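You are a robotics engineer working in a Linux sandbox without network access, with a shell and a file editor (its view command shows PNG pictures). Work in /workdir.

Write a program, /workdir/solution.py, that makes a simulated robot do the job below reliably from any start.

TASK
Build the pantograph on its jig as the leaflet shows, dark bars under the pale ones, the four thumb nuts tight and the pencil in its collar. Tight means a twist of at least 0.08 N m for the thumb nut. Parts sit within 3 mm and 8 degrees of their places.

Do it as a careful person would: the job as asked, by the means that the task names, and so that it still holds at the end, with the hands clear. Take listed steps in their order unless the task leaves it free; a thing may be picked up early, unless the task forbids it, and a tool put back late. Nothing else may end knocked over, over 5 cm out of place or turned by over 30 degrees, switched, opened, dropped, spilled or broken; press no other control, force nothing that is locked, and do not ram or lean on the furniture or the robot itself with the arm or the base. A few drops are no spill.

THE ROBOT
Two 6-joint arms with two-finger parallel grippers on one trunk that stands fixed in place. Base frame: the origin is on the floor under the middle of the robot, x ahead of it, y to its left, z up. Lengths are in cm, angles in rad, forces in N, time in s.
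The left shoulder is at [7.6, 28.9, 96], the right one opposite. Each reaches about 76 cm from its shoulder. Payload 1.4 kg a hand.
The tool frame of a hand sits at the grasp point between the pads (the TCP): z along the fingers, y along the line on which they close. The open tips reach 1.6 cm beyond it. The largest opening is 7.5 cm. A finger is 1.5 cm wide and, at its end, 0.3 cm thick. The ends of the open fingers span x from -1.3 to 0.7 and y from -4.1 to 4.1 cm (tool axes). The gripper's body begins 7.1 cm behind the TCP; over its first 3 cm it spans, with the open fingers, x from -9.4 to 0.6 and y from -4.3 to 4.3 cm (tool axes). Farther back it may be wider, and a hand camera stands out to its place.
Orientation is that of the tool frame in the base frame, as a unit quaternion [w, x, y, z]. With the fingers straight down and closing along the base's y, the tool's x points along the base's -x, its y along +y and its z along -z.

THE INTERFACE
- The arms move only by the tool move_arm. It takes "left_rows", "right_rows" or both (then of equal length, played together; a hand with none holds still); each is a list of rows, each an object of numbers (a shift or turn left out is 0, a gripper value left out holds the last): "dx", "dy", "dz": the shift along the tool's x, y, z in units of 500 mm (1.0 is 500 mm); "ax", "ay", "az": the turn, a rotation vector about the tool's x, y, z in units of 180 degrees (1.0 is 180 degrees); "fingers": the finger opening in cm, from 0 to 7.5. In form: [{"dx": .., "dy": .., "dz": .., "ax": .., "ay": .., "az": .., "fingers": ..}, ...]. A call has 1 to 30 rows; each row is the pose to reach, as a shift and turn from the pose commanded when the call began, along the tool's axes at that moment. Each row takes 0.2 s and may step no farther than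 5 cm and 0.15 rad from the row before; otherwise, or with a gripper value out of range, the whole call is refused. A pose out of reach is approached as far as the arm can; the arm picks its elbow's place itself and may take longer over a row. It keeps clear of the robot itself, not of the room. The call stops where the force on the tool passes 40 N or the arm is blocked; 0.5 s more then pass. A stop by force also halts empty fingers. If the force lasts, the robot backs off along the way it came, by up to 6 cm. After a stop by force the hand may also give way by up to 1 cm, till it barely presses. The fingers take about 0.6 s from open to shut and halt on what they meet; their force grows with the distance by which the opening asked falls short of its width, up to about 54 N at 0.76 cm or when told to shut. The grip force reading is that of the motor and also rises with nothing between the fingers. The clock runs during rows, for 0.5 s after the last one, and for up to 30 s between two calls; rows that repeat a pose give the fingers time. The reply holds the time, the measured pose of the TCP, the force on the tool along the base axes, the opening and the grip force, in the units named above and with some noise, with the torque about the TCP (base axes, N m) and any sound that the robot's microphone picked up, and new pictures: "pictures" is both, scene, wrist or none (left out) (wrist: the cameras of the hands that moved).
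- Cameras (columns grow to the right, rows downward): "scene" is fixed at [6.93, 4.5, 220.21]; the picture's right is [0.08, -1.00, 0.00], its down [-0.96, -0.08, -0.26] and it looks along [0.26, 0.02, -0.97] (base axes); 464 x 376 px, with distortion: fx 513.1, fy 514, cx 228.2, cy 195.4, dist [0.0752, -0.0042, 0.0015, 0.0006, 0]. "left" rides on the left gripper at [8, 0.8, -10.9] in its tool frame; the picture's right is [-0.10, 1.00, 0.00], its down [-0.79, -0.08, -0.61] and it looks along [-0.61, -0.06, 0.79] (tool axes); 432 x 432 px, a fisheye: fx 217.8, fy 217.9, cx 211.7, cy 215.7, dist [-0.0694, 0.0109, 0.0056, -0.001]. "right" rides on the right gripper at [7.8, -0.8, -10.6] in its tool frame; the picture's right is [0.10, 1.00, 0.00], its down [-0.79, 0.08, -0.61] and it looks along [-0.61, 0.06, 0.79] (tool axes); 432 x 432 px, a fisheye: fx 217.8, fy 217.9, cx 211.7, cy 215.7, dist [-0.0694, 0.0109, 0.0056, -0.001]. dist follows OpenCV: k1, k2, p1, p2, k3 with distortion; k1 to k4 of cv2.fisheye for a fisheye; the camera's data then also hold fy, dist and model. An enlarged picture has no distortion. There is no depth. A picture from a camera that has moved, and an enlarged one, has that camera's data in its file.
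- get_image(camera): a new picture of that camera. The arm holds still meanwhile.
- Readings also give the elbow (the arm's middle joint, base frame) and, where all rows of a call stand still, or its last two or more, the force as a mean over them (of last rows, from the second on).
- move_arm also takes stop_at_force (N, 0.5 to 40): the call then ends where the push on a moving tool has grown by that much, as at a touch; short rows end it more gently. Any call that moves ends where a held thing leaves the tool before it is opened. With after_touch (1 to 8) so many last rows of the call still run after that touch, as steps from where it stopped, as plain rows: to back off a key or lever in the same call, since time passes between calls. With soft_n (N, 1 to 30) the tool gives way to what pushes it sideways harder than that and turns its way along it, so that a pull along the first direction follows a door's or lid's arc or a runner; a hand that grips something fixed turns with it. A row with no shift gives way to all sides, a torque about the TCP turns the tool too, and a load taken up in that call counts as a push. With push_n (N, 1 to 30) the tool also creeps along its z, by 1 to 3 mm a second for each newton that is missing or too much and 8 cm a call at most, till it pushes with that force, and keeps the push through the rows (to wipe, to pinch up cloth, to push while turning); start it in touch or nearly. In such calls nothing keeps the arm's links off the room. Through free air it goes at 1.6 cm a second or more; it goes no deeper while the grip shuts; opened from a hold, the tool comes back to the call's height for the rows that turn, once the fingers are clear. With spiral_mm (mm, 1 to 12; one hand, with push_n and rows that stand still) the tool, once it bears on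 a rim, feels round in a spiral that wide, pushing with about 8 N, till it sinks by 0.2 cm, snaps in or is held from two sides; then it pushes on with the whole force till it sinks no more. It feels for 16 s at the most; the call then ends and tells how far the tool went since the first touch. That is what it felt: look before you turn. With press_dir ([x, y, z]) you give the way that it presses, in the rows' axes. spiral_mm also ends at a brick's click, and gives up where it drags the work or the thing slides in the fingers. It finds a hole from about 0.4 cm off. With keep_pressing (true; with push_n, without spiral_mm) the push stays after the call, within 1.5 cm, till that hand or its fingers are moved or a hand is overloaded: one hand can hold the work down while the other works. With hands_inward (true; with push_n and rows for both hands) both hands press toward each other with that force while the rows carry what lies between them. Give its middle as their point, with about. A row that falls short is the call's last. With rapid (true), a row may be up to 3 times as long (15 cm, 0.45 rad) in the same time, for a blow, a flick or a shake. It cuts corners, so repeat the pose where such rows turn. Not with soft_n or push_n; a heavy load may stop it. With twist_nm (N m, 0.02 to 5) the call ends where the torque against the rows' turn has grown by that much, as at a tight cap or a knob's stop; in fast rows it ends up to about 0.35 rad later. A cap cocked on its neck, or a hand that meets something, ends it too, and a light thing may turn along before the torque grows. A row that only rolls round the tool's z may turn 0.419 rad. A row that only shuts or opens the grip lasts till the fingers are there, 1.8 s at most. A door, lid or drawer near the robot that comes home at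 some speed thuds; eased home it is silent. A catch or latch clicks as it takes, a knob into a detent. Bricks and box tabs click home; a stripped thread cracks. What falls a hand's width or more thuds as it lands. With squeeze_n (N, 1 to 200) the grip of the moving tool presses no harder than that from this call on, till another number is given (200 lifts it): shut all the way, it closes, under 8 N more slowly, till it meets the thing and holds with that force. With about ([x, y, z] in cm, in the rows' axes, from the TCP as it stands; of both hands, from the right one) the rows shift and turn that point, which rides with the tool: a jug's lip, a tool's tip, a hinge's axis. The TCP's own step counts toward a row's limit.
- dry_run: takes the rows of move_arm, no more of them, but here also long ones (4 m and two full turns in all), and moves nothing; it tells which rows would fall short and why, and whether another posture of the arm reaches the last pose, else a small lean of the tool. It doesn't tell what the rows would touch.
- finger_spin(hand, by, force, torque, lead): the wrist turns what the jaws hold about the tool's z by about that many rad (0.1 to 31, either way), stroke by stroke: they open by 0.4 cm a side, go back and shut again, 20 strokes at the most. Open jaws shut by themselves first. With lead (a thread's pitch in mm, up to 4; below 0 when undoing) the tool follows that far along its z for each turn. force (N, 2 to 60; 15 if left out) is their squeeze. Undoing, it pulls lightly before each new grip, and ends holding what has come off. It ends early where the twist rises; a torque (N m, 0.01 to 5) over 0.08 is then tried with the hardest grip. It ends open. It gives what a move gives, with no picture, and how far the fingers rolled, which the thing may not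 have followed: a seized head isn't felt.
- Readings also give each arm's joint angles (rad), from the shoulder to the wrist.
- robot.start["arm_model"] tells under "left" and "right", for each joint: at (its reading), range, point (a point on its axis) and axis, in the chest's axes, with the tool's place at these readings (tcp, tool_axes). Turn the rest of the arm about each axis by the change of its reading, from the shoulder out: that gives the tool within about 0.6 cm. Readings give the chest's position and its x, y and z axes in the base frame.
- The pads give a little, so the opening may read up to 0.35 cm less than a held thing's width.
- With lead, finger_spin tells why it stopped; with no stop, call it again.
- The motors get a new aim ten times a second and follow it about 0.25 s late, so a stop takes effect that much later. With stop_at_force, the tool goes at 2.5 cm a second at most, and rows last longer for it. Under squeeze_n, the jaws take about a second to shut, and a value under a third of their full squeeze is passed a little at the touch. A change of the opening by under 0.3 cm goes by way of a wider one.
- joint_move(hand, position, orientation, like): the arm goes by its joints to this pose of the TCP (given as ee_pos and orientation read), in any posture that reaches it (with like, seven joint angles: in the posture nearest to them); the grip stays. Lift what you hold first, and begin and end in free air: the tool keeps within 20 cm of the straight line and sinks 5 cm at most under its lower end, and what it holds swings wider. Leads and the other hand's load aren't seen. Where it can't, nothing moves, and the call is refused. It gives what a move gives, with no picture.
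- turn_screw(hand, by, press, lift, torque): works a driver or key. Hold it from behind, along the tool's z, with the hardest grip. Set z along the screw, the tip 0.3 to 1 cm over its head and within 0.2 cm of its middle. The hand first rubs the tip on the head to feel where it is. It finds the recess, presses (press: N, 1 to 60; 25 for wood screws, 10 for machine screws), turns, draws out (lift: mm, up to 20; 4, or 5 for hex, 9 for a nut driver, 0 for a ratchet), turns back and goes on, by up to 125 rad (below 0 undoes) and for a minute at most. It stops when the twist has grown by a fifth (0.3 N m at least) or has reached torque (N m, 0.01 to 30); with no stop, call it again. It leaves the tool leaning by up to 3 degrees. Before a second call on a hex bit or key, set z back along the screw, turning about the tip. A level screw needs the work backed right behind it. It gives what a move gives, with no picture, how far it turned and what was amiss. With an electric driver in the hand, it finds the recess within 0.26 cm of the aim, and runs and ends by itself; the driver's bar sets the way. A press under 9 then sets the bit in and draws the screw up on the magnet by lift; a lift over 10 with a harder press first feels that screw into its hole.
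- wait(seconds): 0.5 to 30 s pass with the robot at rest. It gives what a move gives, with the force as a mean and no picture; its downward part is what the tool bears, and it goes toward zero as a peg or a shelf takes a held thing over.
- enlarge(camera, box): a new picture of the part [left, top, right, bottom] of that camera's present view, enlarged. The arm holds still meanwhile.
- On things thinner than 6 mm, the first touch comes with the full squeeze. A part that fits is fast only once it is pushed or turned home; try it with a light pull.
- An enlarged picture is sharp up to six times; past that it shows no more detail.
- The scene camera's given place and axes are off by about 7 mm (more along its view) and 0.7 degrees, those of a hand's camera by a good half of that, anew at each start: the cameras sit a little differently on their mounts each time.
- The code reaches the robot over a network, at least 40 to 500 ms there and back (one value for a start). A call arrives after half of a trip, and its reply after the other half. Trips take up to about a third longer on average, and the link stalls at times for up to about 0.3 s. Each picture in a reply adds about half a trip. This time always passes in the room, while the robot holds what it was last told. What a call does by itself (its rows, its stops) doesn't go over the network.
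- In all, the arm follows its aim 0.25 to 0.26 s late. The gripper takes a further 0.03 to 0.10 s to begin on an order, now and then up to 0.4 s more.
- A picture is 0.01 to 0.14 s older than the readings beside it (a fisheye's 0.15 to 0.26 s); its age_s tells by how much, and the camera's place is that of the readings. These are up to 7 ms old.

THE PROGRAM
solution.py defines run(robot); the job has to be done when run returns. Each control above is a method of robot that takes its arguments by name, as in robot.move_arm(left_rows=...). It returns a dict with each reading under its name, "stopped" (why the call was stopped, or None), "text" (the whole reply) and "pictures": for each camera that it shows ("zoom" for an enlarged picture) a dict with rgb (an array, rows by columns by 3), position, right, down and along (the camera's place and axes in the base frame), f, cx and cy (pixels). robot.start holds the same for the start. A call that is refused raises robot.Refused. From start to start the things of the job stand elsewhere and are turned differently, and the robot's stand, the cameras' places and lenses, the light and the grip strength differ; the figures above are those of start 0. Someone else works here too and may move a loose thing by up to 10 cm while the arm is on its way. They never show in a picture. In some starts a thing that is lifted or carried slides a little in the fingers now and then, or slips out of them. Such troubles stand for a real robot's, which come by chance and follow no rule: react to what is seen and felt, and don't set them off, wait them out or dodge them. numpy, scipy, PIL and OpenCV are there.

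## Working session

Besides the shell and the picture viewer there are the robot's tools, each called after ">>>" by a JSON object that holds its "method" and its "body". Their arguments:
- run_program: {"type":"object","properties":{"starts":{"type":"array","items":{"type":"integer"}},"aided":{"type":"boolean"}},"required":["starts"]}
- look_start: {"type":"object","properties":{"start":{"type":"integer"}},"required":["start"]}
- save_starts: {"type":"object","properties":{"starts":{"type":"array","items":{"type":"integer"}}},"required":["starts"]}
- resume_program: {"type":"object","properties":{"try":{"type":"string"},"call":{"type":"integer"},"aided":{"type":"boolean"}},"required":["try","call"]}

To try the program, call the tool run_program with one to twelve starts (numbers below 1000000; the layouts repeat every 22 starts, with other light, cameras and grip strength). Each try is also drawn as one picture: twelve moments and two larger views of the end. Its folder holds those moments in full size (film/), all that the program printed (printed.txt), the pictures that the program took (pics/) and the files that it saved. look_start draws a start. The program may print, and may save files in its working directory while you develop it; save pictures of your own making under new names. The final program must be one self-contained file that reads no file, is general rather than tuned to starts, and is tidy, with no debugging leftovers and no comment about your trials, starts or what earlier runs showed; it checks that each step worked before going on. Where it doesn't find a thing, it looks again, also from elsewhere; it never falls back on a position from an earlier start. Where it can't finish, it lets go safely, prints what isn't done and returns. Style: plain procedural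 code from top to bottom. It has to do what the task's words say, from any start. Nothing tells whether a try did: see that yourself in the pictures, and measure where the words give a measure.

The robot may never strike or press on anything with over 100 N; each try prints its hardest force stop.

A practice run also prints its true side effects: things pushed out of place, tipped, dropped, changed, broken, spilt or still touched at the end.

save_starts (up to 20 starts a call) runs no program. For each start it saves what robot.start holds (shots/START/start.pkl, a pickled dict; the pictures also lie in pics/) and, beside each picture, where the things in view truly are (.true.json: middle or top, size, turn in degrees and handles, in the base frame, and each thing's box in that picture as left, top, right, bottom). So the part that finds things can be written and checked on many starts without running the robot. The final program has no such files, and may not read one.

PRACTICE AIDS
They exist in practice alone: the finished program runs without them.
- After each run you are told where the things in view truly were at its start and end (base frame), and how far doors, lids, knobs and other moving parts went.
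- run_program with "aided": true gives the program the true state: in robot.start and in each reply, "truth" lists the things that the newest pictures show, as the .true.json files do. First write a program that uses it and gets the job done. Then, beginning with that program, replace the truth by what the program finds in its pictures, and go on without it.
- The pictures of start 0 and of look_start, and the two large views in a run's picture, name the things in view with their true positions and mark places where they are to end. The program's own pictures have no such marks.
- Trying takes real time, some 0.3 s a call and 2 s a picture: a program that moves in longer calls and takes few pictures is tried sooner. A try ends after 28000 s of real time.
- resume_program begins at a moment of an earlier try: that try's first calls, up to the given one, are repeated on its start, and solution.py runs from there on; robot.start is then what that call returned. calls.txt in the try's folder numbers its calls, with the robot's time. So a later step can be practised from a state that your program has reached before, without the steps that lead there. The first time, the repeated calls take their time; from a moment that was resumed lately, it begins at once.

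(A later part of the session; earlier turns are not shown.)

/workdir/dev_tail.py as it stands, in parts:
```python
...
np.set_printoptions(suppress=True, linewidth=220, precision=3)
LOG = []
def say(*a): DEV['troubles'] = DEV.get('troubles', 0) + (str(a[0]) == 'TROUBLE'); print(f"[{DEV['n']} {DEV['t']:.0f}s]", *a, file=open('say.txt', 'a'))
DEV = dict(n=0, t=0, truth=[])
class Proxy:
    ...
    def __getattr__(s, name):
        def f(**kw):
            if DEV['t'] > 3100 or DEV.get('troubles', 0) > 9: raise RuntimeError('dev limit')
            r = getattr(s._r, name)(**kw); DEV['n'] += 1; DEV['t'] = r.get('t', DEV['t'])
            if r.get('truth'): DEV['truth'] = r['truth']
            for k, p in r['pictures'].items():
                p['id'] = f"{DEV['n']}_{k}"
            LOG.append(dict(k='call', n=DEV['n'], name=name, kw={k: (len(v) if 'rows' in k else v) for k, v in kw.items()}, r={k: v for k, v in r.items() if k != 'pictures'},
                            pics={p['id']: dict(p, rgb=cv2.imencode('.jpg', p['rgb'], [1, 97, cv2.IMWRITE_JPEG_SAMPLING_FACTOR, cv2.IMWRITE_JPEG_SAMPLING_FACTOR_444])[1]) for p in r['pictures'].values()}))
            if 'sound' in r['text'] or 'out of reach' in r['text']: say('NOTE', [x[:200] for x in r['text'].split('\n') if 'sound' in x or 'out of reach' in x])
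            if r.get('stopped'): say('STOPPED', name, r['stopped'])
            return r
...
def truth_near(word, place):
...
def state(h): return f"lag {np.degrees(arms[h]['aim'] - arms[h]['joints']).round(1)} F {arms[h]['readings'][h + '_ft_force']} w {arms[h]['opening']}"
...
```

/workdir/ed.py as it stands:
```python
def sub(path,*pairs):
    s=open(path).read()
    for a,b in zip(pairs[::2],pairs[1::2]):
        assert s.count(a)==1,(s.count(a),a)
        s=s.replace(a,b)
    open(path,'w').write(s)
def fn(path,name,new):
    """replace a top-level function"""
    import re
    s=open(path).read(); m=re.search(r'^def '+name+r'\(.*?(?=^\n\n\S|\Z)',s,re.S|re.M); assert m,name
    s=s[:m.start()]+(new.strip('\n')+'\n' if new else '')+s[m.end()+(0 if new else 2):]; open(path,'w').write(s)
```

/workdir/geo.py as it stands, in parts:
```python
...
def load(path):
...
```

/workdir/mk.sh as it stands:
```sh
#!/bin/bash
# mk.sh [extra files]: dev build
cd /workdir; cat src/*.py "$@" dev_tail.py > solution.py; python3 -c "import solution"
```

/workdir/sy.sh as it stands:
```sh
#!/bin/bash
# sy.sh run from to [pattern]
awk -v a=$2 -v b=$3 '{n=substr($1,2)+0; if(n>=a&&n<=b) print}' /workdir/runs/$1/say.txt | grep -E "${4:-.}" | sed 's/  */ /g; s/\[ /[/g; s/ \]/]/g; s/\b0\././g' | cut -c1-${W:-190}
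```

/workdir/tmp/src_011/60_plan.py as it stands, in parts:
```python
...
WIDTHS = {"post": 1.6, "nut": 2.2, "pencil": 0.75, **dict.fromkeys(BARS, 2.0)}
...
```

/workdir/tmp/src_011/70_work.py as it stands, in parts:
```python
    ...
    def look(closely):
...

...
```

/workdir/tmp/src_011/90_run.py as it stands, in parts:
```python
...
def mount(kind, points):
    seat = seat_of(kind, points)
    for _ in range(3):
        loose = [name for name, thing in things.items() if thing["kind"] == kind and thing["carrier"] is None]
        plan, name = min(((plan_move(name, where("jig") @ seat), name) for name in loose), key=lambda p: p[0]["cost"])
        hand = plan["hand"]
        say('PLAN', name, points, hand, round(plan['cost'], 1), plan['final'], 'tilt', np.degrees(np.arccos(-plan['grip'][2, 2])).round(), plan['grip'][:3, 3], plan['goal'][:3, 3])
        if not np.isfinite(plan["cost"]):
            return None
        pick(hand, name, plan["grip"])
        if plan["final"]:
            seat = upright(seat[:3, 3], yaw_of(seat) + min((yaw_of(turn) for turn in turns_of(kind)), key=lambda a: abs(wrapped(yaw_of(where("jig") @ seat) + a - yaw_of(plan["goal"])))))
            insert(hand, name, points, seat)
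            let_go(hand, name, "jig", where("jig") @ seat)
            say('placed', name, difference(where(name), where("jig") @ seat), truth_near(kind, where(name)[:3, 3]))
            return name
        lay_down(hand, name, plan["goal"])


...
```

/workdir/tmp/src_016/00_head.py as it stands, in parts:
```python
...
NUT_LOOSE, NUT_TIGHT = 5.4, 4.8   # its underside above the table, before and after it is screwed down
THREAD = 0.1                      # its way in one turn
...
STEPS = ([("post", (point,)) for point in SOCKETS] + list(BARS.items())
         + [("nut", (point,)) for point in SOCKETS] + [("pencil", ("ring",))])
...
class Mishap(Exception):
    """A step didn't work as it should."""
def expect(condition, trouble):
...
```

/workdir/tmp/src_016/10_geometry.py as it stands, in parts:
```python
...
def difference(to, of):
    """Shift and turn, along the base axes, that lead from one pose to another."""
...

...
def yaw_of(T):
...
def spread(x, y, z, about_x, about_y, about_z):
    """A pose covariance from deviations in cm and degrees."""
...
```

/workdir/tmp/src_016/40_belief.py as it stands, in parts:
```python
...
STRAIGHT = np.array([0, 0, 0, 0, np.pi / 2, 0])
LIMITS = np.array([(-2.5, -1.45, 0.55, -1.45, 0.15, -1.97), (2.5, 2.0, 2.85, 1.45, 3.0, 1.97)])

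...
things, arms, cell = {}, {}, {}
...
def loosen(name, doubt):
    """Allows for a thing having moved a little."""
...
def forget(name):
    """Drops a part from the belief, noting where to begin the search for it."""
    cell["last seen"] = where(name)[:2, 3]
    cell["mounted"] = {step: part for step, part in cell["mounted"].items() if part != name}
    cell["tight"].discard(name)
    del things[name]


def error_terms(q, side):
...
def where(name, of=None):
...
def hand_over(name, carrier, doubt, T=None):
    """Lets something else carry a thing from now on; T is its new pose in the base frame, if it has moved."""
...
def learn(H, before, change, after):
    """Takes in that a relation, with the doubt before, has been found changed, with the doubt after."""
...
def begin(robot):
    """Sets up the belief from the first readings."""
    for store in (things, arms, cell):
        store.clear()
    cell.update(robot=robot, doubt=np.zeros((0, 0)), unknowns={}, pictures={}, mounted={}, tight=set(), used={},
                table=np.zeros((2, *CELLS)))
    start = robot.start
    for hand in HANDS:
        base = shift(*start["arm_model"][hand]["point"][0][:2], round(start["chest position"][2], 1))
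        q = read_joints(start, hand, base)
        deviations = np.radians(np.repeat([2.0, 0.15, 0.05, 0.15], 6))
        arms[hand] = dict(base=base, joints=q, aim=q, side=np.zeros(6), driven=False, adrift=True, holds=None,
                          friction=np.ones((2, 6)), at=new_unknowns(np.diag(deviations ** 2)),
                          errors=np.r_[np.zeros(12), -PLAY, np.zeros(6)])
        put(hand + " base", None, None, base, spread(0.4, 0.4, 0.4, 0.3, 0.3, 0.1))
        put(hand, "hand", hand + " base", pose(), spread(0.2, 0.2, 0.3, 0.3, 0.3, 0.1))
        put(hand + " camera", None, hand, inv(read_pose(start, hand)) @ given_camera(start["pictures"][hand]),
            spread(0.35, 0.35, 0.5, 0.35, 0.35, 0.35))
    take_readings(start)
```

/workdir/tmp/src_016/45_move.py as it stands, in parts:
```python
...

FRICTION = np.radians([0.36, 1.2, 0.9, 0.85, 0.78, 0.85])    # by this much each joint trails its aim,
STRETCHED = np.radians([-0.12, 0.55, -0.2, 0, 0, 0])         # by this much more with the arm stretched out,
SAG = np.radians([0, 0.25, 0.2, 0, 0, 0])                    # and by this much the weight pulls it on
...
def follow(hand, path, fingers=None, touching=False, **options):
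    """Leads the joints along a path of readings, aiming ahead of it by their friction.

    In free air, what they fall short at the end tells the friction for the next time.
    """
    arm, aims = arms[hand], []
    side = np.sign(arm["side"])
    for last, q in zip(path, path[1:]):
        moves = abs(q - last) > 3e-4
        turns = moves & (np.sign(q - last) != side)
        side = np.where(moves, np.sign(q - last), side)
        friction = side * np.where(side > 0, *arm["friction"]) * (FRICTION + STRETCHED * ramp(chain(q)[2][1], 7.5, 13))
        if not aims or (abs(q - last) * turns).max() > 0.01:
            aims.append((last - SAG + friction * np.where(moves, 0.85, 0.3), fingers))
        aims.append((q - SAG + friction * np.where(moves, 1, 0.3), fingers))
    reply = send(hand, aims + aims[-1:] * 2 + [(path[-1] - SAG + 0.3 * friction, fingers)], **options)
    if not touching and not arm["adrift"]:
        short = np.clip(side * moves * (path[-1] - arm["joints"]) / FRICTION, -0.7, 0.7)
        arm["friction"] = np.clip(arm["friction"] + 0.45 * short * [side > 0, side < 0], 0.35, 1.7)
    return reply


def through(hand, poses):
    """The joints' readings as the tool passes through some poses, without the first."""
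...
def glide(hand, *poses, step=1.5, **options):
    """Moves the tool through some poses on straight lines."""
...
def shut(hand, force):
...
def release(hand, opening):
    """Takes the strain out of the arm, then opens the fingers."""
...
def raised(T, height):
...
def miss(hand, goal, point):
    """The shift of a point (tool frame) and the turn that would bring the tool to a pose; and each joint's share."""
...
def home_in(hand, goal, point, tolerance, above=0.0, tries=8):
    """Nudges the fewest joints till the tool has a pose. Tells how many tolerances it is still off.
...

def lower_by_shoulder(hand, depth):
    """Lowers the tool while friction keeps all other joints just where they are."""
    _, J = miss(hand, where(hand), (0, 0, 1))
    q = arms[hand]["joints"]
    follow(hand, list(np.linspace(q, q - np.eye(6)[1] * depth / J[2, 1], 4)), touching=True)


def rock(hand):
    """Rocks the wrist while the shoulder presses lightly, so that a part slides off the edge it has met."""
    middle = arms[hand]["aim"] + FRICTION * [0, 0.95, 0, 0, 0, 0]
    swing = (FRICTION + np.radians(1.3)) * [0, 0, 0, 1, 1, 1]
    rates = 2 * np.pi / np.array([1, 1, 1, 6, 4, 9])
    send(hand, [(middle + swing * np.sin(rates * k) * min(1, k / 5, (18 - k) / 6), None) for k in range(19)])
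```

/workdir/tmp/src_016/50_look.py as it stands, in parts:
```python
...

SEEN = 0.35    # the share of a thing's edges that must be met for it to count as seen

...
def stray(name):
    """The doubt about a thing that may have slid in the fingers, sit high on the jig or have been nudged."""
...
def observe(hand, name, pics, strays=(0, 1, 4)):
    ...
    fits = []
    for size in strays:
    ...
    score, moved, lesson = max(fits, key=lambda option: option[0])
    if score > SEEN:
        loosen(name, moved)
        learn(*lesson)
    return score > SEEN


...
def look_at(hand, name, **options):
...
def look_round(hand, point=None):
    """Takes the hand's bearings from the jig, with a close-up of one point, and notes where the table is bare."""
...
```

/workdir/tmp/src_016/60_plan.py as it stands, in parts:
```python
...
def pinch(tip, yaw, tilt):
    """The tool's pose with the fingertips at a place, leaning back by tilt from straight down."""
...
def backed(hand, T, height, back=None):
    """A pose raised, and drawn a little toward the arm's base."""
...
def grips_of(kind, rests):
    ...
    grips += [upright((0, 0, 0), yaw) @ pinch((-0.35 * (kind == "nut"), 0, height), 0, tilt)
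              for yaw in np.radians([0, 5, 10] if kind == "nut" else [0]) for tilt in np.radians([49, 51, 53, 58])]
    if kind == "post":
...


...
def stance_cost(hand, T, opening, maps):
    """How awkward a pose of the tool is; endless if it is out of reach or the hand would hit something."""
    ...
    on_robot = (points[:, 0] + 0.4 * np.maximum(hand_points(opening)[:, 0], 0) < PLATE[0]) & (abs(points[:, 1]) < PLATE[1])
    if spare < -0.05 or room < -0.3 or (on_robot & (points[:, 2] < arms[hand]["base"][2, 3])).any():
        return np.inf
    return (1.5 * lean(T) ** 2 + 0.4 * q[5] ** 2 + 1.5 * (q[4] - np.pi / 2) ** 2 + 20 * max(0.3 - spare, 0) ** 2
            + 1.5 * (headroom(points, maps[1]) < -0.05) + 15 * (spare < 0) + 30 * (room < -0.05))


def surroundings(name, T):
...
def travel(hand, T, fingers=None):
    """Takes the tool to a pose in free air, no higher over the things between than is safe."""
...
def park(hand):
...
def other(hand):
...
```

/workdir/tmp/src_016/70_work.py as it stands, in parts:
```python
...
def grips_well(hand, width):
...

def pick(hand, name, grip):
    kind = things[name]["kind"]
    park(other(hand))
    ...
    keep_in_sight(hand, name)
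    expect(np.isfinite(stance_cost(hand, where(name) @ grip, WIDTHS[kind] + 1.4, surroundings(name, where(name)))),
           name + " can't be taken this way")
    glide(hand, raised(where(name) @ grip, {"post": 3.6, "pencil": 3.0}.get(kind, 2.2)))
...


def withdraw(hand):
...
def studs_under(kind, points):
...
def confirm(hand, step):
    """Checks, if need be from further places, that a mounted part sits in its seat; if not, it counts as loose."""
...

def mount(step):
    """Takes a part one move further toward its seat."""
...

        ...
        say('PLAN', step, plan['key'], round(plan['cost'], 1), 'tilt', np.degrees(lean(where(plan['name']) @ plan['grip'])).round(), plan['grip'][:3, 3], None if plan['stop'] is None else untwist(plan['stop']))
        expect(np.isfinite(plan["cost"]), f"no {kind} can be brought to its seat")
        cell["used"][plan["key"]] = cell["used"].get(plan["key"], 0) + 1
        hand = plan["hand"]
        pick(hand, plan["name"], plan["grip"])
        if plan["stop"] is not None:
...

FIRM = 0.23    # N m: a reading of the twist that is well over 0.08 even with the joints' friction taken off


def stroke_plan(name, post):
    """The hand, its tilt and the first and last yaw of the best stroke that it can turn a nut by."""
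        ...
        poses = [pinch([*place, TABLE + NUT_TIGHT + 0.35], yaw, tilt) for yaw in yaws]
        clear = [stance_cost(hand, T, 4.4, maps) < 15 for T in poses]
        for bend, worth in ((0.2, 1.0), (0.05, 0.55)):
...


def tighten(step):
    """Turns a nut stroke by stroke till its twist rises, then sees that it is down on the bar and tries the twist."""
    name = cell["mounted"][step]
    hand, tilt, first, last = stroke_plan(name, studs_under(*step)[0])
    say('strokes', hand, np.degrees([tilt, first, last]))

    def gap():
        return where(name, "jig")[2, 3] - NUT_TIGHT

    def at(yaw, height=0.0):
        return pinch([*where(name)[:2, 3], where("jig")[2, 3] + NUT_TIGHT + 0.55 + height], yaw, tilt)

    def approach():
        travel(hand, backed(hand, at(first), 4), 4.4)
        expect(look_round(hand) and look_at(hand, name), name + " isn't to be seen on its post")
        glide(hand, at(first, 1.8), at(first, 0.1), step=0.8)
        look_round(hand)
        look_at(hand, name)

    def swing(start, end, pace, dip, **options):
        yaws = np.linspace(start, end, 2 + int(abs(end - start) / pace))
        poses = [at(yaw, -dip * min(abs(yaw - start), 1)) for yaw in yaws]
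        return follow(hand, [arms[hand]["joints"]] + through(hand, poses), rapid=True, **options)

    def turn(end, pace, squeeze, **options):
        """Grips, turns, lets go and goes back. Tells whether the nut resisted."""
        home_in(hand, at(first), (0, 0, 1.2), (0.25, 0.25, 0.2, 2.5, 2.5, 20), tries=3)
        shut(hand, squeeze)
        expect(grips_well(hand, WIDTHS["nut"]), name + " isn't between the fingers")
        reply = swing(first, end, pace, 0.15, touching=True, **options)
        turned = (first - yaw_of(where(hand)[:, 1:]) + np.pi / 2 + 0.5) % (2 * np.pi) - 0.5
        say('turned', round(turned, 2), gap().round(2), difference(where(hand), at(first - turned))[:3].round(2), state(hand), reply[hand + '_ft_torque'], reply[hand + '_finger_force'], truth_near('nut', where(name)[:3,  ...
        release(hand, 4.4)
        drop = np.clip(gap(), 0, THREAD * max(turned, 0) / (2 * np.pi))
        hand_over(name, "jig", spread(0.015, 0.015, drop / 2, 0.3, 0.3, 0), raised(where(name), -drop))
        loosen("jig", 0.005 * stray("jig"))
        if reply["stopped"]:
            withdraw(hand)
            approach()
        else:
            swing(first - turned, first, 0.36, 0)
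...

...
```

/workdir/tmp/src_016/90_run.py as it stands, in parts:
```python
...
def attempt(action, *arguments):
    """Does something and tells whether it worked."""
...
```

View /workdir/tmp/a.png

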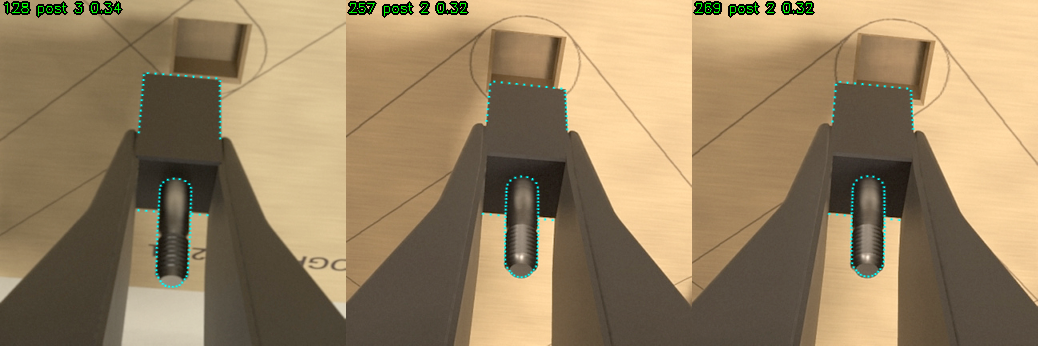

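```bash
cd /workdir; cat > p1.py <<'E'
from ed import *
sub('src/40_belief.py',
 'LIMITS = np.array([(-2.5, -1.45, 0.55, -1.45, 0.15, -1.97), (2.5, 2.0, 2.85, 1.45, 3.0, 1.97)])',
 'LIMITS = np.array([(-2.5, -1.45, 0.55, -1.45, 0.15, -1.87), (2.5, 2.0, 2.85, 1.45, 3.0, 1.87)])',
 'deviations = np.radians(np.repeat([2.0, 0.15, 0.05, 0.15], 6))',
 'deviations = np.radians(np.r_[1.4, 1.0, 1.0, 2.5, 2.7, 2.5, np.repeat([0.15, 0.05, 0.15], 6)])',
 'base, spread(0.4, 0.4, 0.4, 0.3, 0.3, 0.1))', 'base, spread(0.7, 0.7, 0.4, 0.3, 0.3, 0.1))',
 '''    cell["tight"].discard(name)
''','''    cell["tight"].discard(name)
    if name == "pencil" and "block" in things and norm(where(name, "block")[:2, 3]) < 1:
        del things["block"]
''')
sub('src/45_move.py',
 'FRICTION = np.radians([0.36, 1.2, 0.9, 0.85, 0.78, 0.85])    #','FRICTION = np.radians([0.46, 1.2, 1.0, 0.85, 0.78, 0.85])    #',
 'STRETCHED = np.radians([-0.12,','STRETCHED = np.radians([-0.13,',
 '''[side > 0, side < 0], 0.35, 1.7)''','''[side > 0, side < 0], [0.3, 0.6, 0.3, 0.3, 0.3, 0.3], 2.1)''')
fn('src/45_move.py','lower_by_shoulder','''
def lower_by_shoulder(hand, depth):
    """Lowers the tool while friction keeps all other joints just where they are."""
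    arm, lever = arms[hand], -miss(hand, where(hand), (0, 0, 1))[1][2, 1]
    end = aim = arm["joints"][1] + depth / lever
    for _ in range(3):
        q = arm["joints"]
        follow(hand, list(np.linspace(q, np.r_[q[0], aim, q[2:]], 4)), touching=True)
        if (end - arm["joints"][1]) * lever < 0.2:
            break
        aim += min(end - arm["joints"][1], 0.01)
''')
sub('src/50_look.py','''    if score > SEEN:
        loosen(name, moved)
        learn(*lesson)
    return score > SEEN
''','''    seen = score > (SEEN_IN_HAND if things[name]["carrier"] in arms else SEEN)
    if seen:
        loosen(name, moved)
        learn(*lesson)
    return seen
''','SEEN = 0.35    #','SEEN, SEEN_IN_HAND = 0.35, 0.25    #')
sub('src/60_plan.py','room < -0.3 or','room < -0.6 or','+ 15 * (spare < 0) + 30 * (room < -0.05))','+ 15 * (spare < 0) + (25 - 60 * room) * (room < -0.05))',
 'np.radians([49, 51, 53, 58])','np.radians([49, 51, 53, 54.5, 58])')
sub('src/70_work.py','''        expect(np.isfinite(plan["cost"]), f"no {kind} can be brought to its seat")
''','''        if not np.isfinite(plan["cost"]):
            forget_all_near(plan["name"])
            raise Mishap(f"no {kind} can be brought to its seat")
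''','''def mount(step):''','''def forget_all_near(name):
    """Drops a part and the loose ones round it from the belief, so that they get a closer look."""
    loose = [part for part, thing in things.items() if thing["kind"] in WIDTHS and thing["carrier"] is None]
    for part in [part for part in loose if part != name and norm(where(part, name)[:3, 3]) < 12] + [name]:
        forget(part)


def mount(step):''',
 'FIRM = 0.23    # N m: a reading of the twist that is well over 0.08 even with the joints\' friction taken off\n',
 'FIRM = 0.23      # N m: a reading of the twist that is well over 0.08 even with the joints\' friction taken off\nASTRIDE = 5.0    # the opening of the fingers between two strokes\n',
 'stance_cost(hand, T, 4.4, maps)','stance_cost(hand, T, ASTRIDE, maps)')
fn('src/70_work.py','tighten','''
def tighten(step):
    """Turns a nut stroke by stroke till it is down on the bar and resists, then tries it with twice the twist asked."""
    name = cell["mounted"][step]
    hand, tilt, first, last = stroke_plan(name, studs_under(*step)[0])
    say('strokes', hand, np.degrees([tilt, first, last]))

    def gap():
        return where(name, "jig")[2, 3] - NUT_TIGHT

    def at(yaw, height=0.0):
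        return pinch([*where(name)[:2, 3], where("jig")[2, 3] + NUT_TIGHT + 0.55 + height], yaw, tilt)

    def approach():
        travel(hand, backed(hand, at(first), 4), ASTRIDE)
        expect(look_round(hand) and look_at(hand, name), name + " isn't to be seen on its post")
        glide(hand, at(first, 1.8), at(first, 0.1), step=0.8)
        look_round(hand)
        look_at(hand, name)

    def swing(start, end, pace, dip, **options):
        yaws = np.linspace(start, end, 2 + int(abs(end - start) / pace))
        poses = [at(yaw, -dip * min(abs(yaw - start), 1)) for yaw in yaws]
        return follow(hand, [arms[hand]["joints"]] + through(hand, poses), rapid=True, **options)

    def turn(end, pace, squeeze, torque):
        """Grips, turns till a torque is reached, lets go and goes back. Tells how the stroke ended."""
        if norm(difference(at(first), where(hand))[:3]) > 1.5:
            approach()
        home_in(hand, at(first), (0, 0, 1.2), (0.25, 0.25, 0.2, 2.5, 2.5, 20), tries=3)
        shut(hand, squeeze)
        expect(grips_well(hand, WIDTHS["nut"]), name + " isn't between the fingers")
        reply = swing(first, end, min(pace, 0.22 / (1 + 1.2 * abs(tilt))), 0.15, touching=True, twist_nm=torque)
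        held = grips_well(hand, WIDTHS["nut"])
        turned = (first - yaw_of(where(hand)[:, 1:]) + np.pi / 2 + 0.5) % (2 * np.pi) - 0.5
        say('turned', round(turned, 2), gap().round(2), difference(where(hand), at(first - turned))[:3].round(2), state(hand), reply[hand + '_ft_torque'], reply[hand + '_finger_force'], truth_near('nut', where(name)[:3, 3]))
        release(hand, ASTRIDE)
        drop = np.clip(gap(), 0, THREAD * max(turned, 0) / (2 * np.pi))
        hand_over(name, "jig", spread(0.015, 0.015, drop / 2, 0.3, 0.3, 0), raised(where(name), -drop))
        loosen("jig", 0.005 * stray("jig"))
        if held and not reply["stopped"] and reply[hand + "_ft_torque"][2] < FIRM:
            swing(first - turned, first, 0.36 / (1 + 3 * abs(tilt)), 0)
            return "free"
        withdraw(hand)
        return "firm" if held and "torque" in (reply["stopped"] or "torque") else "slipped"

    park(other(hand))
    for stroke in range(int(55 / (first - last)) + 3):
        if stroke % 4 == 3:
            look_round(hand)
            look_at(hand, name)
        ending = turn(last, 0.22, 22, 0.2) if gap() > 0.3 else turn(last, 0.14, 38, 0.11)
        tight = ending != "free" and gap() < 0.25 and any(turn(max(first - 0.6, last), 0.11, 45, 0.16) == "firm" for _ in range(3))
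        if tight:
            break
    else:
        withdraw(hand)
    confirm(hand, step)
    expect(tight and gap() < 0.3, name + " isn't tight yet")
    cell["tight"].add(name)
''')
E
python3 p1.py && ./mk.sh && time python3 t8.py $(seq 0 21) | sort -n
```

```text
0 R22:1 R16:1 R0:0 R28:3 | L8:0 L8:0 L0:1 L16:3>R8:1 | R22:1[r33,120] L8:0[l8,208] R8:0[r0,216] R8:0[r0,216] | R22:1 17s
1 R8:1 R8:1 R0:0 R0:0 | L0:0 L8:0 L0:1 L16:3>R0:1 | R16:1[r16,168] L8:0[l0,216] R0:0[r0,216] R0:0[r0,216] | R22:1 17s
2 R28:2 R16:1 R8:0 R49:5>R0:0 | R22:3 L0:3>R8:1 R28:3 L8:4>R8:1 | R28:2[r38,96] R16:1[r22,144] R16:1[r16,184] R33:3[r0,216] | R55:8 20s
3 R8:1 R8:1 R0:0 R15:2 | L0:0 L8:0 L0:1 L22:4>R0:1 | R22:1[r16,168] L8:0[l0,216] L22:1[r0,216] R0:2[r0,216] | R8:0 20s
4 R22:2 R16:1 R49:5>R0:0 R46:4>R0:0 | L8:0 L8:1 L0:1 L0:3>R0:0 | R22:1[r33,120] R16:1[l8,208] R8:1[r0,216] R22:1[r0,216] | R8:0 25s
5 L8:0 L0:0 L33:3 R42:4>L0:0 | L0:1 L8:1 L0:0 L8:6>R22:3 | L8:0[l8,208] L0:0[l0,216] L8:0[l0,216] L22:1[l0,224] | L38:4 21s
6 R28:2 R16:1 R0:0 R46:4>R0:0 | L8:0 L8:1 L0:1 L0:3>R0:0 | R22:1[r33,120] L8:0[l8,208] R8:0[r0,216] R28:3[r0,216] | R16:1 21s
7 R0:0 R0:1 R22:2 R28:3 | L8:0 L8:0 L0:3 L0:1 | R0:0[r0,216] R0:0[r0,216] R16:1[l0,216] R15:2[r8,208] | R33:3 15s
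8 L8:0 L0:0 L16:1 L28:2 | L0:1 L16:1 L0:0 L8:6>R22:3 | L8:0[l8,208] L22:2[l0,216] L22:2[l0,216] L28:2[l0,224] | L16:1 15s
9 R22:2 R16:1 R0:1 R0:0 | L8:0 L8:0 L0:1 L0:9>R15:7>R0:1 | R22:1[r33,120] R16:1[l8,208] R8:0[r0,216] R8:1[r0,216] | R28:2 18s
10 R22:2 R16:1 R28:3 R33:4 | L8:0 L8:0 L0:1 L0:3>R0:0 | R22:1[r33,120] L8:0[l8,208] R8:0[r0,216] R8:1[r0,216] | R8:0 15s
11 R8:0 R8:1 R0:3>L8:1 R38:5 | L16:1 L16:1 L8:4>R16:1 L8:1 | R8:0[r8,208] R16:1[r16,176] R28:3[l16,176] R33:4[r42,80] | R58:9 27s
12 R0:0 R0:0 R8:0 R16:1 | R16:3 L0:4>R8:1 R28:3 R22:3 | R0:0[r0,216] R8:0[r0,216] R22:1[r8,208] R33:3[r22,136] | R42:6 13s
13 R0:0 R0:0 R8:1 R38:4>R8:0 | R16:3 L22:2 R16:1 R22:4 | R0:0[r0,224] R8:0[r0,216] R22:2[r0,216] R28:2[r8,208] | R28:2 19s
14 R22:2 R16:2 R22:2 R38:7>R0:0 | L8:0 L8:2 L0:1 L0:4>R8:0 | R22:1[r33,120] L8:0[l8,208] R8:0[r0,216] R33:3[r0,216] | R16:1 20s
15 L38:4 L16:1 R28:2 R22:3 | L8:1 L16:1 L8:1 L8:4>R16:2 | L38:4[l46,80] R22:3>L16:1[l22,136] R42:5[r38,104] R49:5>L8:0[l8,208] | R28:2 92s
16 R38:4 R28:3 R16:1 R8:0 | L16:2 L28:3 L28:5>R16:1 L8:4>R8:1 | R38:4[r46,80] R28:2[r38,96] R16:1[r22,144] R8:0[r8,208] | R42:6 21s
17 R22:2 R16:1 R8:0 R46:5>R0:0 | L16:2 L8:3>R0:1 L16:3>R8:0 L8:3>R8:1 | R28:2[r38,112] R16:1[r22,136] R33:3[r8,208] R51:7>R8:0[r0,216] | R33:3 46s
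18 R33:4 R28:3 R8:0 R33:5>R8:0 | L8:1 L16:1 L0:2 L8:3>R8:1 | R33:3[r42,96] L16:1[l16,136] R8:1[r8,208] R55:5>R8:0[r0,216] | R16:1 45s
19 R8:0 R0:0 R16:1 R22:2 | L16:1 L16:1 L0:3>R8:0 L0:2 | R8:0[r0,216] R8:0[r0,216] R16:1[l8,208] R28:2[r33,136] | R42:5 14s
20 L8:0 L0:0 L22:1 L28:2 | L0:1 L8:2 L0:0 L0:1 | L8:0[l8,208] L8:0[l0,216] L8:0[l0,216] L8:1[l0,224] | R22:1 14s
21 R22:2 R16:1 R16:2 R38:4>R0:0 | L8:0 L8:0 L0:1 L0:3>R0:0 | R22:1[r33,120] R16:1[l8,208] R28:2[r0,216] R28:2[r0,216] | R0:0 21s
real	4m38.436s
user	8m49.549s
sys	0m2.257s
```

```bash
cd /workdir; python3 - <<'E'
from ed import *
sub('src/70_work.py','''def pick(hand, name, grip):
''','''def pick(hand, name, grip, cost):
''','''    expect(np.isfinite(stance_cost(hand, where(name) @ grip, WIDTHS[kind] + 1.4, surroundings(name, where(name)))),
''','''    expect(stance_cost(hand, where(name) @ grip, WIDTHS[kind] + 1.4, surroundings(name, where(name))) < cost + 45,
''','pick(hand, plan["name"], plan["grip"])','pick(hand, plan["name"], plan["grip"], plan["cost"])')
E
for f in runs/01[1-6]_*/say.txt; do grep -E "STOPPED|TROUBLE|PLAN|strokes" $f | grep -v torque | awk -v f=${f:5:11} '/PLAN|strokes/{p=$0; k++} /STOPPED|slipped/{ if (p !~ /strokes/) print f, k, substr(p,1,60), "|", substr($0,1,130)}'; done | sed 's/  */ /g' | cut -c1-210 | head -40
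```

```text
011_start7/ 11 [409 786s] PLAN nut 0 ('base',) right 0.2 True tilt 16.0 [-0 | [420 807s] STOPPED move_arm stopped in row 8 (right hand): the held thing left the tool; the commanded pose is now the measured on
013_start51 2 [118 222s] PLAN ('post', ('left',)) ('post 1', 'right', 0) 0 | [135 252s] STOPPED move_arm stopped in row 1 (right hand): the held thing left the tool; the commanded pose is now the measured on
013_start55 4 [156 232s] PLAN ('post', ('right',)) ('post 3', 'left', 2) 0 | [175 264s] STOPPED move_arm stopped in row 1 (left hand): the held thing left the tool; the commanded pose is now the measured one
013_start59 2 [171 297s] PLAN ('post', ('apex',)) ('post 3', 'left', 6) 4. | [372 607s] STOPPED move_arm stopped in row 5 (left hand): the force on the tool passed its limit at 40 N (the readings are from af
016_start80 10 [355 494s] PLAN ('long pale bar', ('apex', 'right', 'ring')) | [372 523s] STOPPED move_arm stopped in row 9 (right hand): the held thing left the tool; the commanded pose is now the measured on
```

```bash
cd /workdir; W=190 ./sy.sh 016_start80 355 412 | cut -c1-170; W=190 ./sy.sh 011_start7 409 440 | head -20;  W=190 ./sy.sh 013_start51 128 142 | head -14; ls -d runs/01[1-6]_* | wc -l; for f in runs/01[1-6]_*/say.txt; do grep -c PLAN $f; done | paste -sd' '
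```

```text
[355 494s] obs l long pale bar met [.85 .85 .85] d [.03 .04 -.06] [. .2 .1] chi 1.0 at [26.67 19.96 74.]
[355 494s] PLAN ('long pale bar', ('apex', 'right', 'ring')) ('long pale bar', 'right', 91) 1.0 tilt 8.0 [5.793 -. 1.721] None
[360 510s] obs r jig met [.69 .69 .69] d [.04 -.04 .02] [. -. .] chi .6 at [45.09 -1.42 74.]
[361 510s] obs r long pale bar met [.71 .71 .72] d [-.04 -.04 .05] [-.2 .1 -.] chi 1.1 at [26.66 19.98 74.]
[364 513s] obs r long pale bar met [.72 .72 .72] d [-.03 . .04] [-. .1 .] chi .9 at [26.65 19.98 74.]
[367 516s] obs r long pale bar met [.71 .71 .71] d [-.05 . -.01] [-. .1 .] chi .7 at [26.65 19.99 74.]
[367 516s] home right 0 nudges .5 from [.03 -.07 -.06] to [.03 -.07 -.06] [-.2 .1 .]
[371 520s] obs r long pale bar met [.69 .69 .69] d [-.01 .01 .02] [-.1 -.2 -.1] chi .9 at [26.41 19.61 76.57]
[372 523s] STOPPED move_arm stopped in row 9 (right hand): the held thing left the tool; the commanded pose is now the measured one
[372 523s] TROUBLE stopped in row 9 (right hand): the held thing left the tool; the commanded pose is now the measured one
[378 532s] obs r jig met [.63 .63 .63] d [-.08 -.07 -.06] [. -.1 .2] chi 1.0 at [45.09 -1.41 74.]
[379 532s] obs r short pale bar met [.83 .85 .85] d [-.05 -.02 -.01] [.6 -.1 .] chi 2.3 at [41.49 2.38 78.2]
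[379 532s] confirm short pale bar [.08 .01] ([42.2, .9], [78.2, 78.8], 45.0, 0)
[382 542s] obs l jig met [.65 .65 .65] d [-.08 . -.01] [-. .1 .] chi .5 at [45.09 -1.41 74.]
[383 542s] obs l long pale bar met [.74] d [.14 .25 -1.06] [-.4 .1 -.2] chi 1.1 at [26.5 18.86 73.95]
[383 542s] ident l long pale bar | long pale bar True [26.2 19. 75.6] [.74 .67] [26.5 18.9 74.] [-90. .] ([27.8, 17.9], [74.0, 76.0], -92.0, 0)
[383 542s] PLAN ('long pale bar', ('apex', 'right', 'ring')) ('long pale bar', 'right', 71) .6 tilt 8.0 [2.993 -. 1.721] None
[387 556s] obs r jig met [.72 .72 .72] d [-. -.01 -.01] [-. .1 -.] chi .4 at [45.09 -1.41 74.]
[388 556s] obs r long pale bar met [.75 .75 .74] d [-.02 -.03 .05] [.1 -.1 .] chi .7 at [26.48 18.87 73.99]
[391 559s] obs r long pale bar met [.8 .79 .79] d [-.05 -.06 .01] [. . .1] chi 1.6 at [26.47 18.88 74.]
[394 562s] obs r long pale bar met [.82 .82 .82] d [-.01 -.07 .04] [.1 . .1] chi 2.3 at [26.47 18.88 74.01]
[398 569s] home right 4 nudges 1.5 from [.08 .28 -.] to [.06 .27 .02] [.7 -.5 .1]
[402 573s] obs r long pale bar met [.81 .81 .81] d [-.01 -. -.] [-. -.1 -.] chi .2 at [26.37 18.59 76.48]
[404 578s] obs r jig met [.62 .62 .62] d [-.07 -.06 -.03] [-.1 -. .] chi .8 at [45.08 -1.4 74.]
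[405 578s] obs r long pale bar met [.69 .7 .7] d [-. -. -.] [. -.1 -.] chi .6 at [46.19 -9.55 83.14]
[406 578s] obs r post 3 UNSEEN met [.] d [. -. .] [-. . -.] chi .0 at [53.61 -1.04 75.19]
[407 578s] obs r post 2 UNSEEN met [.] d [. . .] [-. . .] chi .0 at [45.88 -9.21 75.19]
[410 582s] obs r jig met [.54 .55 .55] d [-.02 .04 .03] [. -. -.1] chi .8 at [45.08 -1.39 74.]
[411 582s] obs r long pale bar met [.69 .69 .68] d [-. . -.] [. -. -.] chi .7 at [46.04 -9.12 80.17]
[411 582s] home right 0 nudges .5 from [-.13 -.08 -.47] to [-.13 -.08 -.47] [-.4 .2 -.]
[412 585s] lowered (0, 0) [-.084 -.025 -.172 -.001 .008 .001] lag [.1 .4 .1 .1 -.3 -.3] F [-2.6, -1.2, .6] w 1.88
[409 786s] PLAN nut 0 ('base',) right .2 True tilt 16.0 [-.144 .249 2.04] [47.925 -2.87 79.383]
[411 794s] obs right jig met .42 d [-.04 .01 .01] [.1 -. -.1] chi .8 sd [.049 .046 .045] at [40.43 -2.02 73.99]
[412 794s] obs right nut 0 met .66 d [-.02 .02 .06] [-. . .] chi .8 sd [.023 .032 .058] at [40.99 -28. 74.]
[414 797s] obs right nut 0 met .70 d [-.01 -.01 .05] [-.1 -. -.] chi .6 sd [.023 .034 .041] at [40.99 -28. 74.]
[416 800s] obs right nut 0 met .67 d [.04 .02 .06] [-.1 . .] chi 2.0 sd [.024 .036 .035] at [40.98 -27.99 74.]
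[418 803s] home right 2 nudges .6 from [-.03 .04 -.14] to [.08 .09 -.05] [. -.2 .1]
[420 807s] STOPPED move_arm stopped in row 8 (right hand): the held thing left the tool; the commanded pose is now the measured one
[421 807s] obs right nut 0 met .01 d [.01 .01 -.01] [.5 .1 -.] chi .4 sd [.057 .077 .06] at [41.25 -28. 77.2]
[422 812s] obs right jig met .32 d [.19 .04 -.03] [-. -.2 .1] chi 1.8 sd [.015 .012 .025] at [40.43 -2.02 73.99]
[423 812s] obs right post 3 met .64 d [.13 -.18 .09] [-.1 .3 .3] chi 1.6 sd [.063 .06 .087] at [47.93 -2.82 75.22]
[424 812s] obs right nut 0 met .06 d [.11 .24 .] [-.6 . .] chi 1.4 sd [.049 .067 .058] at [47.35 -2.9 83.2]
[426 816s] obs right jig met .40 d [-.01 -.02 -.1] [.1 -. -.1] chi 1.3 sd [.012 .01 .02] at [40.43 -2.01 73.99]
[427 816s] obs right post 3 met .47 d [-.01 .02 .02] [.1 .4 -.] chi .8 sd [.036 .033 .074] at [47.94 -2.82 75.23]
[428 816s] obs right nut 0 met .01 d [.03 -.14 .01] [.1 .1 -.] chi .7 sd [.056 .075 .06] at [47.72 -2.92 80.04]
[433 825s] home right 5 nudges 1.0 from [.23 .08 -.31] to [-.08 -.11 -.33] [-.2 .5 -1.1]
[434 825s] obs right jig met .45 d [.1 -.06 -.02] [-.1 -.2 -.] chi 2.0 sd [.011 .01 .019] at [40.43 -2.01 73.99]
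[435 827s] home right 1 nudges 1.0 from [-.03 -.05 -.33] to [-.09 -.11 -.33] [-.3 .6 -6.6]
[436 827s] obs right jig met .42 d [-.01 -.04 .01] [. -. -.] chi 1.7 sd [.012 .009 .02] at [40.43 -2.01 73.99]
[437 829s] home right 1 nudges .9 from [-.07 -.12 -.33] to [-.13 -.02 -.31] [-.1 .6 -5.1]
[438 829s] obs right jig met .44 d [.01 -.02 .01] [.1 -.1 .] chi 1.6 sd [.011 .009 .019] at [40.43 -2.01 73.99]
[130 245s] obs r post 1 met [.73 .74 .74] d [.01 -.05 .] [.2 .2 .5] chi .8 at [42.94 -34.45 76.81]
[133 249s] obs r jig met [.49 .49 .49] d [.06 .02 -.07] [.1 -. .1] chi .9 at [39.74 -2.12 74.]
[134 249s] obs r post 1 UNSEEN met [.03 .02 .13] d [. -.01 -.03] [-.1 -. .1] chi .3 at [38.18 -9.46 79.31]
[134 249s] TROUBLE post 1 has moved in the fingers
[135 252s] STOPPED move_arm stopped in row 1 (right hand): the held thing left the tool; the commanded pose is now the measured one
[135 252s] TROUBLE stopped in row 1 (right hand): the held thing left the tool; the commanded pose is now the measured one
[140 260s] obs r jig met [.57 .57 .57] d [.03 -.01 .01] [-. -.1 -.] chi .5 at [39.74 -2.12 74.]
[141 260s] obs r post 3 met [.51 .54 .56] d [-.04 -.01 -.06] [.1 .1 .5] chi 1.2 at [31.29 -1.15 75.2]
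[141 260s] confirm post 3 [.03 .] ([32.1, -1.0], [75.2, 79.7], 83.0, 0)
38
12 12 11 11 9 10 9 10 9 10 10 10 10 10 9 10 10 11 10 5 15 20 11 10 0 0 0 0 16 14 13 15 15 16 16 15 25 15
```

```bash
cd /workdir; cat e5.py e4.py | head -40; grep -l getcwd *.py; python3 - <<'E'
import pickle
for i in range(22):
    s=pickle.load(open(f'/workdir/shots/{i}/start.pkl','rb')); print(i,s['left_ee_pos'],end='; ')
print()
for r in (68,71,75): print(r%22,pickle.load(open(f'/workdir/runs/016_start{r}/log.pkl','rb'))[0]['start']['left_ee_pos'])
E
```

```text
def run(robot):
    begin(robot)
    rng = np.random.default_rng(1)
    for hand in HANDS:
        aim_anew(hand)
        glide(hand, parking(hand), step=4)
    for h, s in (('right', -1), ('left', 1)):
        for q in ((0, 20, 110, 45, 90, 0), (0, 45, 60, 50, 80, 30), (0, 58, 40, 50, 100, -40), (0, 60, 35, 50, 90, 0)):
            q = np.radians(q) + [0.35 * s, 0, 0, 0, 0, 0]
            follow(h, list(np.linspace(arms[h]['joints'], q, 10)))
            DEV['nudge'] = True
            for k in range(6):
                arms[h]['friction'] = FRICTION * np.ones((2, 1))
                follow(h, [arms[h]['joints'], q + np.radians(1.2) * np.sign(q - arms[h]['joints'] + rng.normal(size=6) * 0.01)])
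            DEV['nudge'] = False
        follow(h, list(np.linspace(arms[h]['joints'], joints_for(h, parking(h)), 10)))


def run(robot):
    begin(robot)
    for hand in HANDS:
        glide(hand, parking(hand), step=4)
    h = 'right'
    for y, z, yaw, tilt in ((-2, 76, 1.2, 0), (-2, 76, 0.5, 0), (-2, 76, 2.2, 0), (-2, 82, 0.5, 0), (-2, 79, 0.5, 0), (-2, 86, 2.2, 0), (-2, 76, 1.2, 0.5), (-22, 76, 0.3, 0), (-22, 76, 1.5, 0), (-45, 76, -0.3, 0), (-55, 76, -0.3, 0)):
        start = chain(arms[h]['aim'])[0]
        Ts = [pinch((x, y, z), yaw, tilt) for x in np.r_[34, np.arange(30, 15.9, -0.5)]]
        r = robot.dry_run(right_rows=[row_to(start, inv(arms[h]['base']) @ T, None) for T in Ts])
        say(y, z, yaw, tilt, r['text'][:330].replace('\n', ' | '))
    travel(h, pinch((45, -20, 88), 0.3, 0.3))
    for k in range(3):
        r = send(h, [(arms[h]['aim'] + [0.02, 0.03, -0.02, 0.02, 0.03, 0.04], None)])
        say('before', np.degrees(arms[h]['joints']).round(2), state(h))
        r = robot.joint_move(hand=h, position=r[h + '_ee_pos'], orientation=r[h + '_orientation'], like=r[h + '_joint angles'])
        arms[h]['aim'] = arms[h]['joints']; take_readings(r)
        say('after', np.degrees(arms[h]['joints']).round(2), state(h), r['stopped'], r['text'][-300:].replace('\n', ' | '))
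        for s in (1, -1):
            send(h, [(arms[h]['aim'] + s * 0.02 * j, None) for j in range(1, 6)]); say('  swing', state(h))
0 [32.4, 9.13, 95.9]; 1 [32.54, 8.67, 95.93]; 2 [30.69, 37.42, 95.64]; 3 [27.28, 2.98, 98.66]; 4 [26.35, 5.95, 96.21]; 5 [27.85, 34.33, 98.03]; 6 [31.49, 11.46, 95.87]; 7 [26.4, 5.91, 96.3]; 8 [30.97, 42.61, 95.96]; 9 [32.31, 9.27, 95.89]; 10 [29.04, 41.19, 95.67]; 11 [32.15, 9.78, 96.02]; 12 [31.08, 35.96, 95.77]; 13 [27.06, 3.08, 96.2]; 14 [26.75, 5.06, 99.86]; 15 [29.82, 15.18, 100.88]; 16 [29.71, 40.14, 95.5]; 17 [29.83, 40.14, 95.9]; 18 [29.04, 41.2, 95.88]; 19 [29.22, 40.76, 98.08]; 20 [32.87, 36.06, 100.45]; 21 [30.35, 13.52, 95.94]; 
2 [30.7, 37.43, 95.68]
5 [30.29, 25.41, 95.85]
9 [26.83, 5.48, 99.73]
```

```bash
cd /workdir; cat > e6.py <<'E'


# ---- DEV: injected drops
INJ = dict(done=set(), armed=False)
_travel0, _send0, _begin0, _undone0 = travel, send, begin, undone
def begin(robot):
    _begin0(robot); INJ['rng'] = np.random.default_rng(int(robot.start['pictures']['left']['rgb'].sum()))
    INJ['p'] = INJ_MODES[INJ['rng'].integers(len(INJ_MODES))]; INJ['skip'] = set(); say('MODE', INJ['p'])
def travel(hand, T, fingers=None):
    name = arms[hand]['holds']
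    if name and name not in INJ['done']:
        INJ['done'].add(name); INJ['armed'] = INJ['rng'].random() < INJ['p'][things[name]['kind'].split()[-1]]
    _travel0(hand, T, fingers)
def send(hand, aims, **options):
    if not INJ['armed']: return _send0(hand, aims, **options)
    INJ['armed'] = False; k = int(min(INJ['rng'].random() * 1.1, 1) * (len(aims) - 3))
    _send0(hand, aims[:k] + [(q, arms[hand]['opening'] + 1.2) for q, _ in aims[k:k + 3]]); say('INJECT', arms[hand]['holds'], k, len(aims), where(hand)[:3, 3]); DEV['troubles'] -= 1
    raise Mishap('inj')
def undone():
    return [s for s in _undone0() if s not in INJ['skip'] and not (s in cell['mounted'] and len(cell['tight']) >= INJ_TIGHT)]
def build():
    tries = dict.fromkeys(STEPS, 0)
    while undone():
        step = undone()[0]
        if tries[step] > 3:
            if step[0] != 'nut': return
            INJ['skip'].add(step); continue
        ok = attempt(tighten if step in cell["mounted"] else mount, step); tries[step] += not ok
        if not ok or not undone():
            any(attempt(clear_hands) and attempt(take_stock) for _ in range(2))
def print(*a): pass
LOOKOUTS = LOOKOUTS[:5]
INJ_MODES = [dict(post=0, bar=0.8, nut=0.8, pencil=1), dict(post=0.6, bar=0, nut=0.8, pencil=1)]
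INJ_TIGHT = 1
E
sed -i "s/DEV\['t'\] > 3100 or DEV.get('troubles', 0) > 9/DEV['t'] > DEV_T or DEV.get('troubles', 0) > 12/; s/^LOG = \[\]/LOG = []; DEV_T = globals().get('DEV_T', 3100)/" dev_tail.py; echo "DEV_T = 2300" >> e6.py; ./mk.sh e6.py; rm -rf tmp/src_017; cp -r src tmp/src_017
```

```text
(no output)
```

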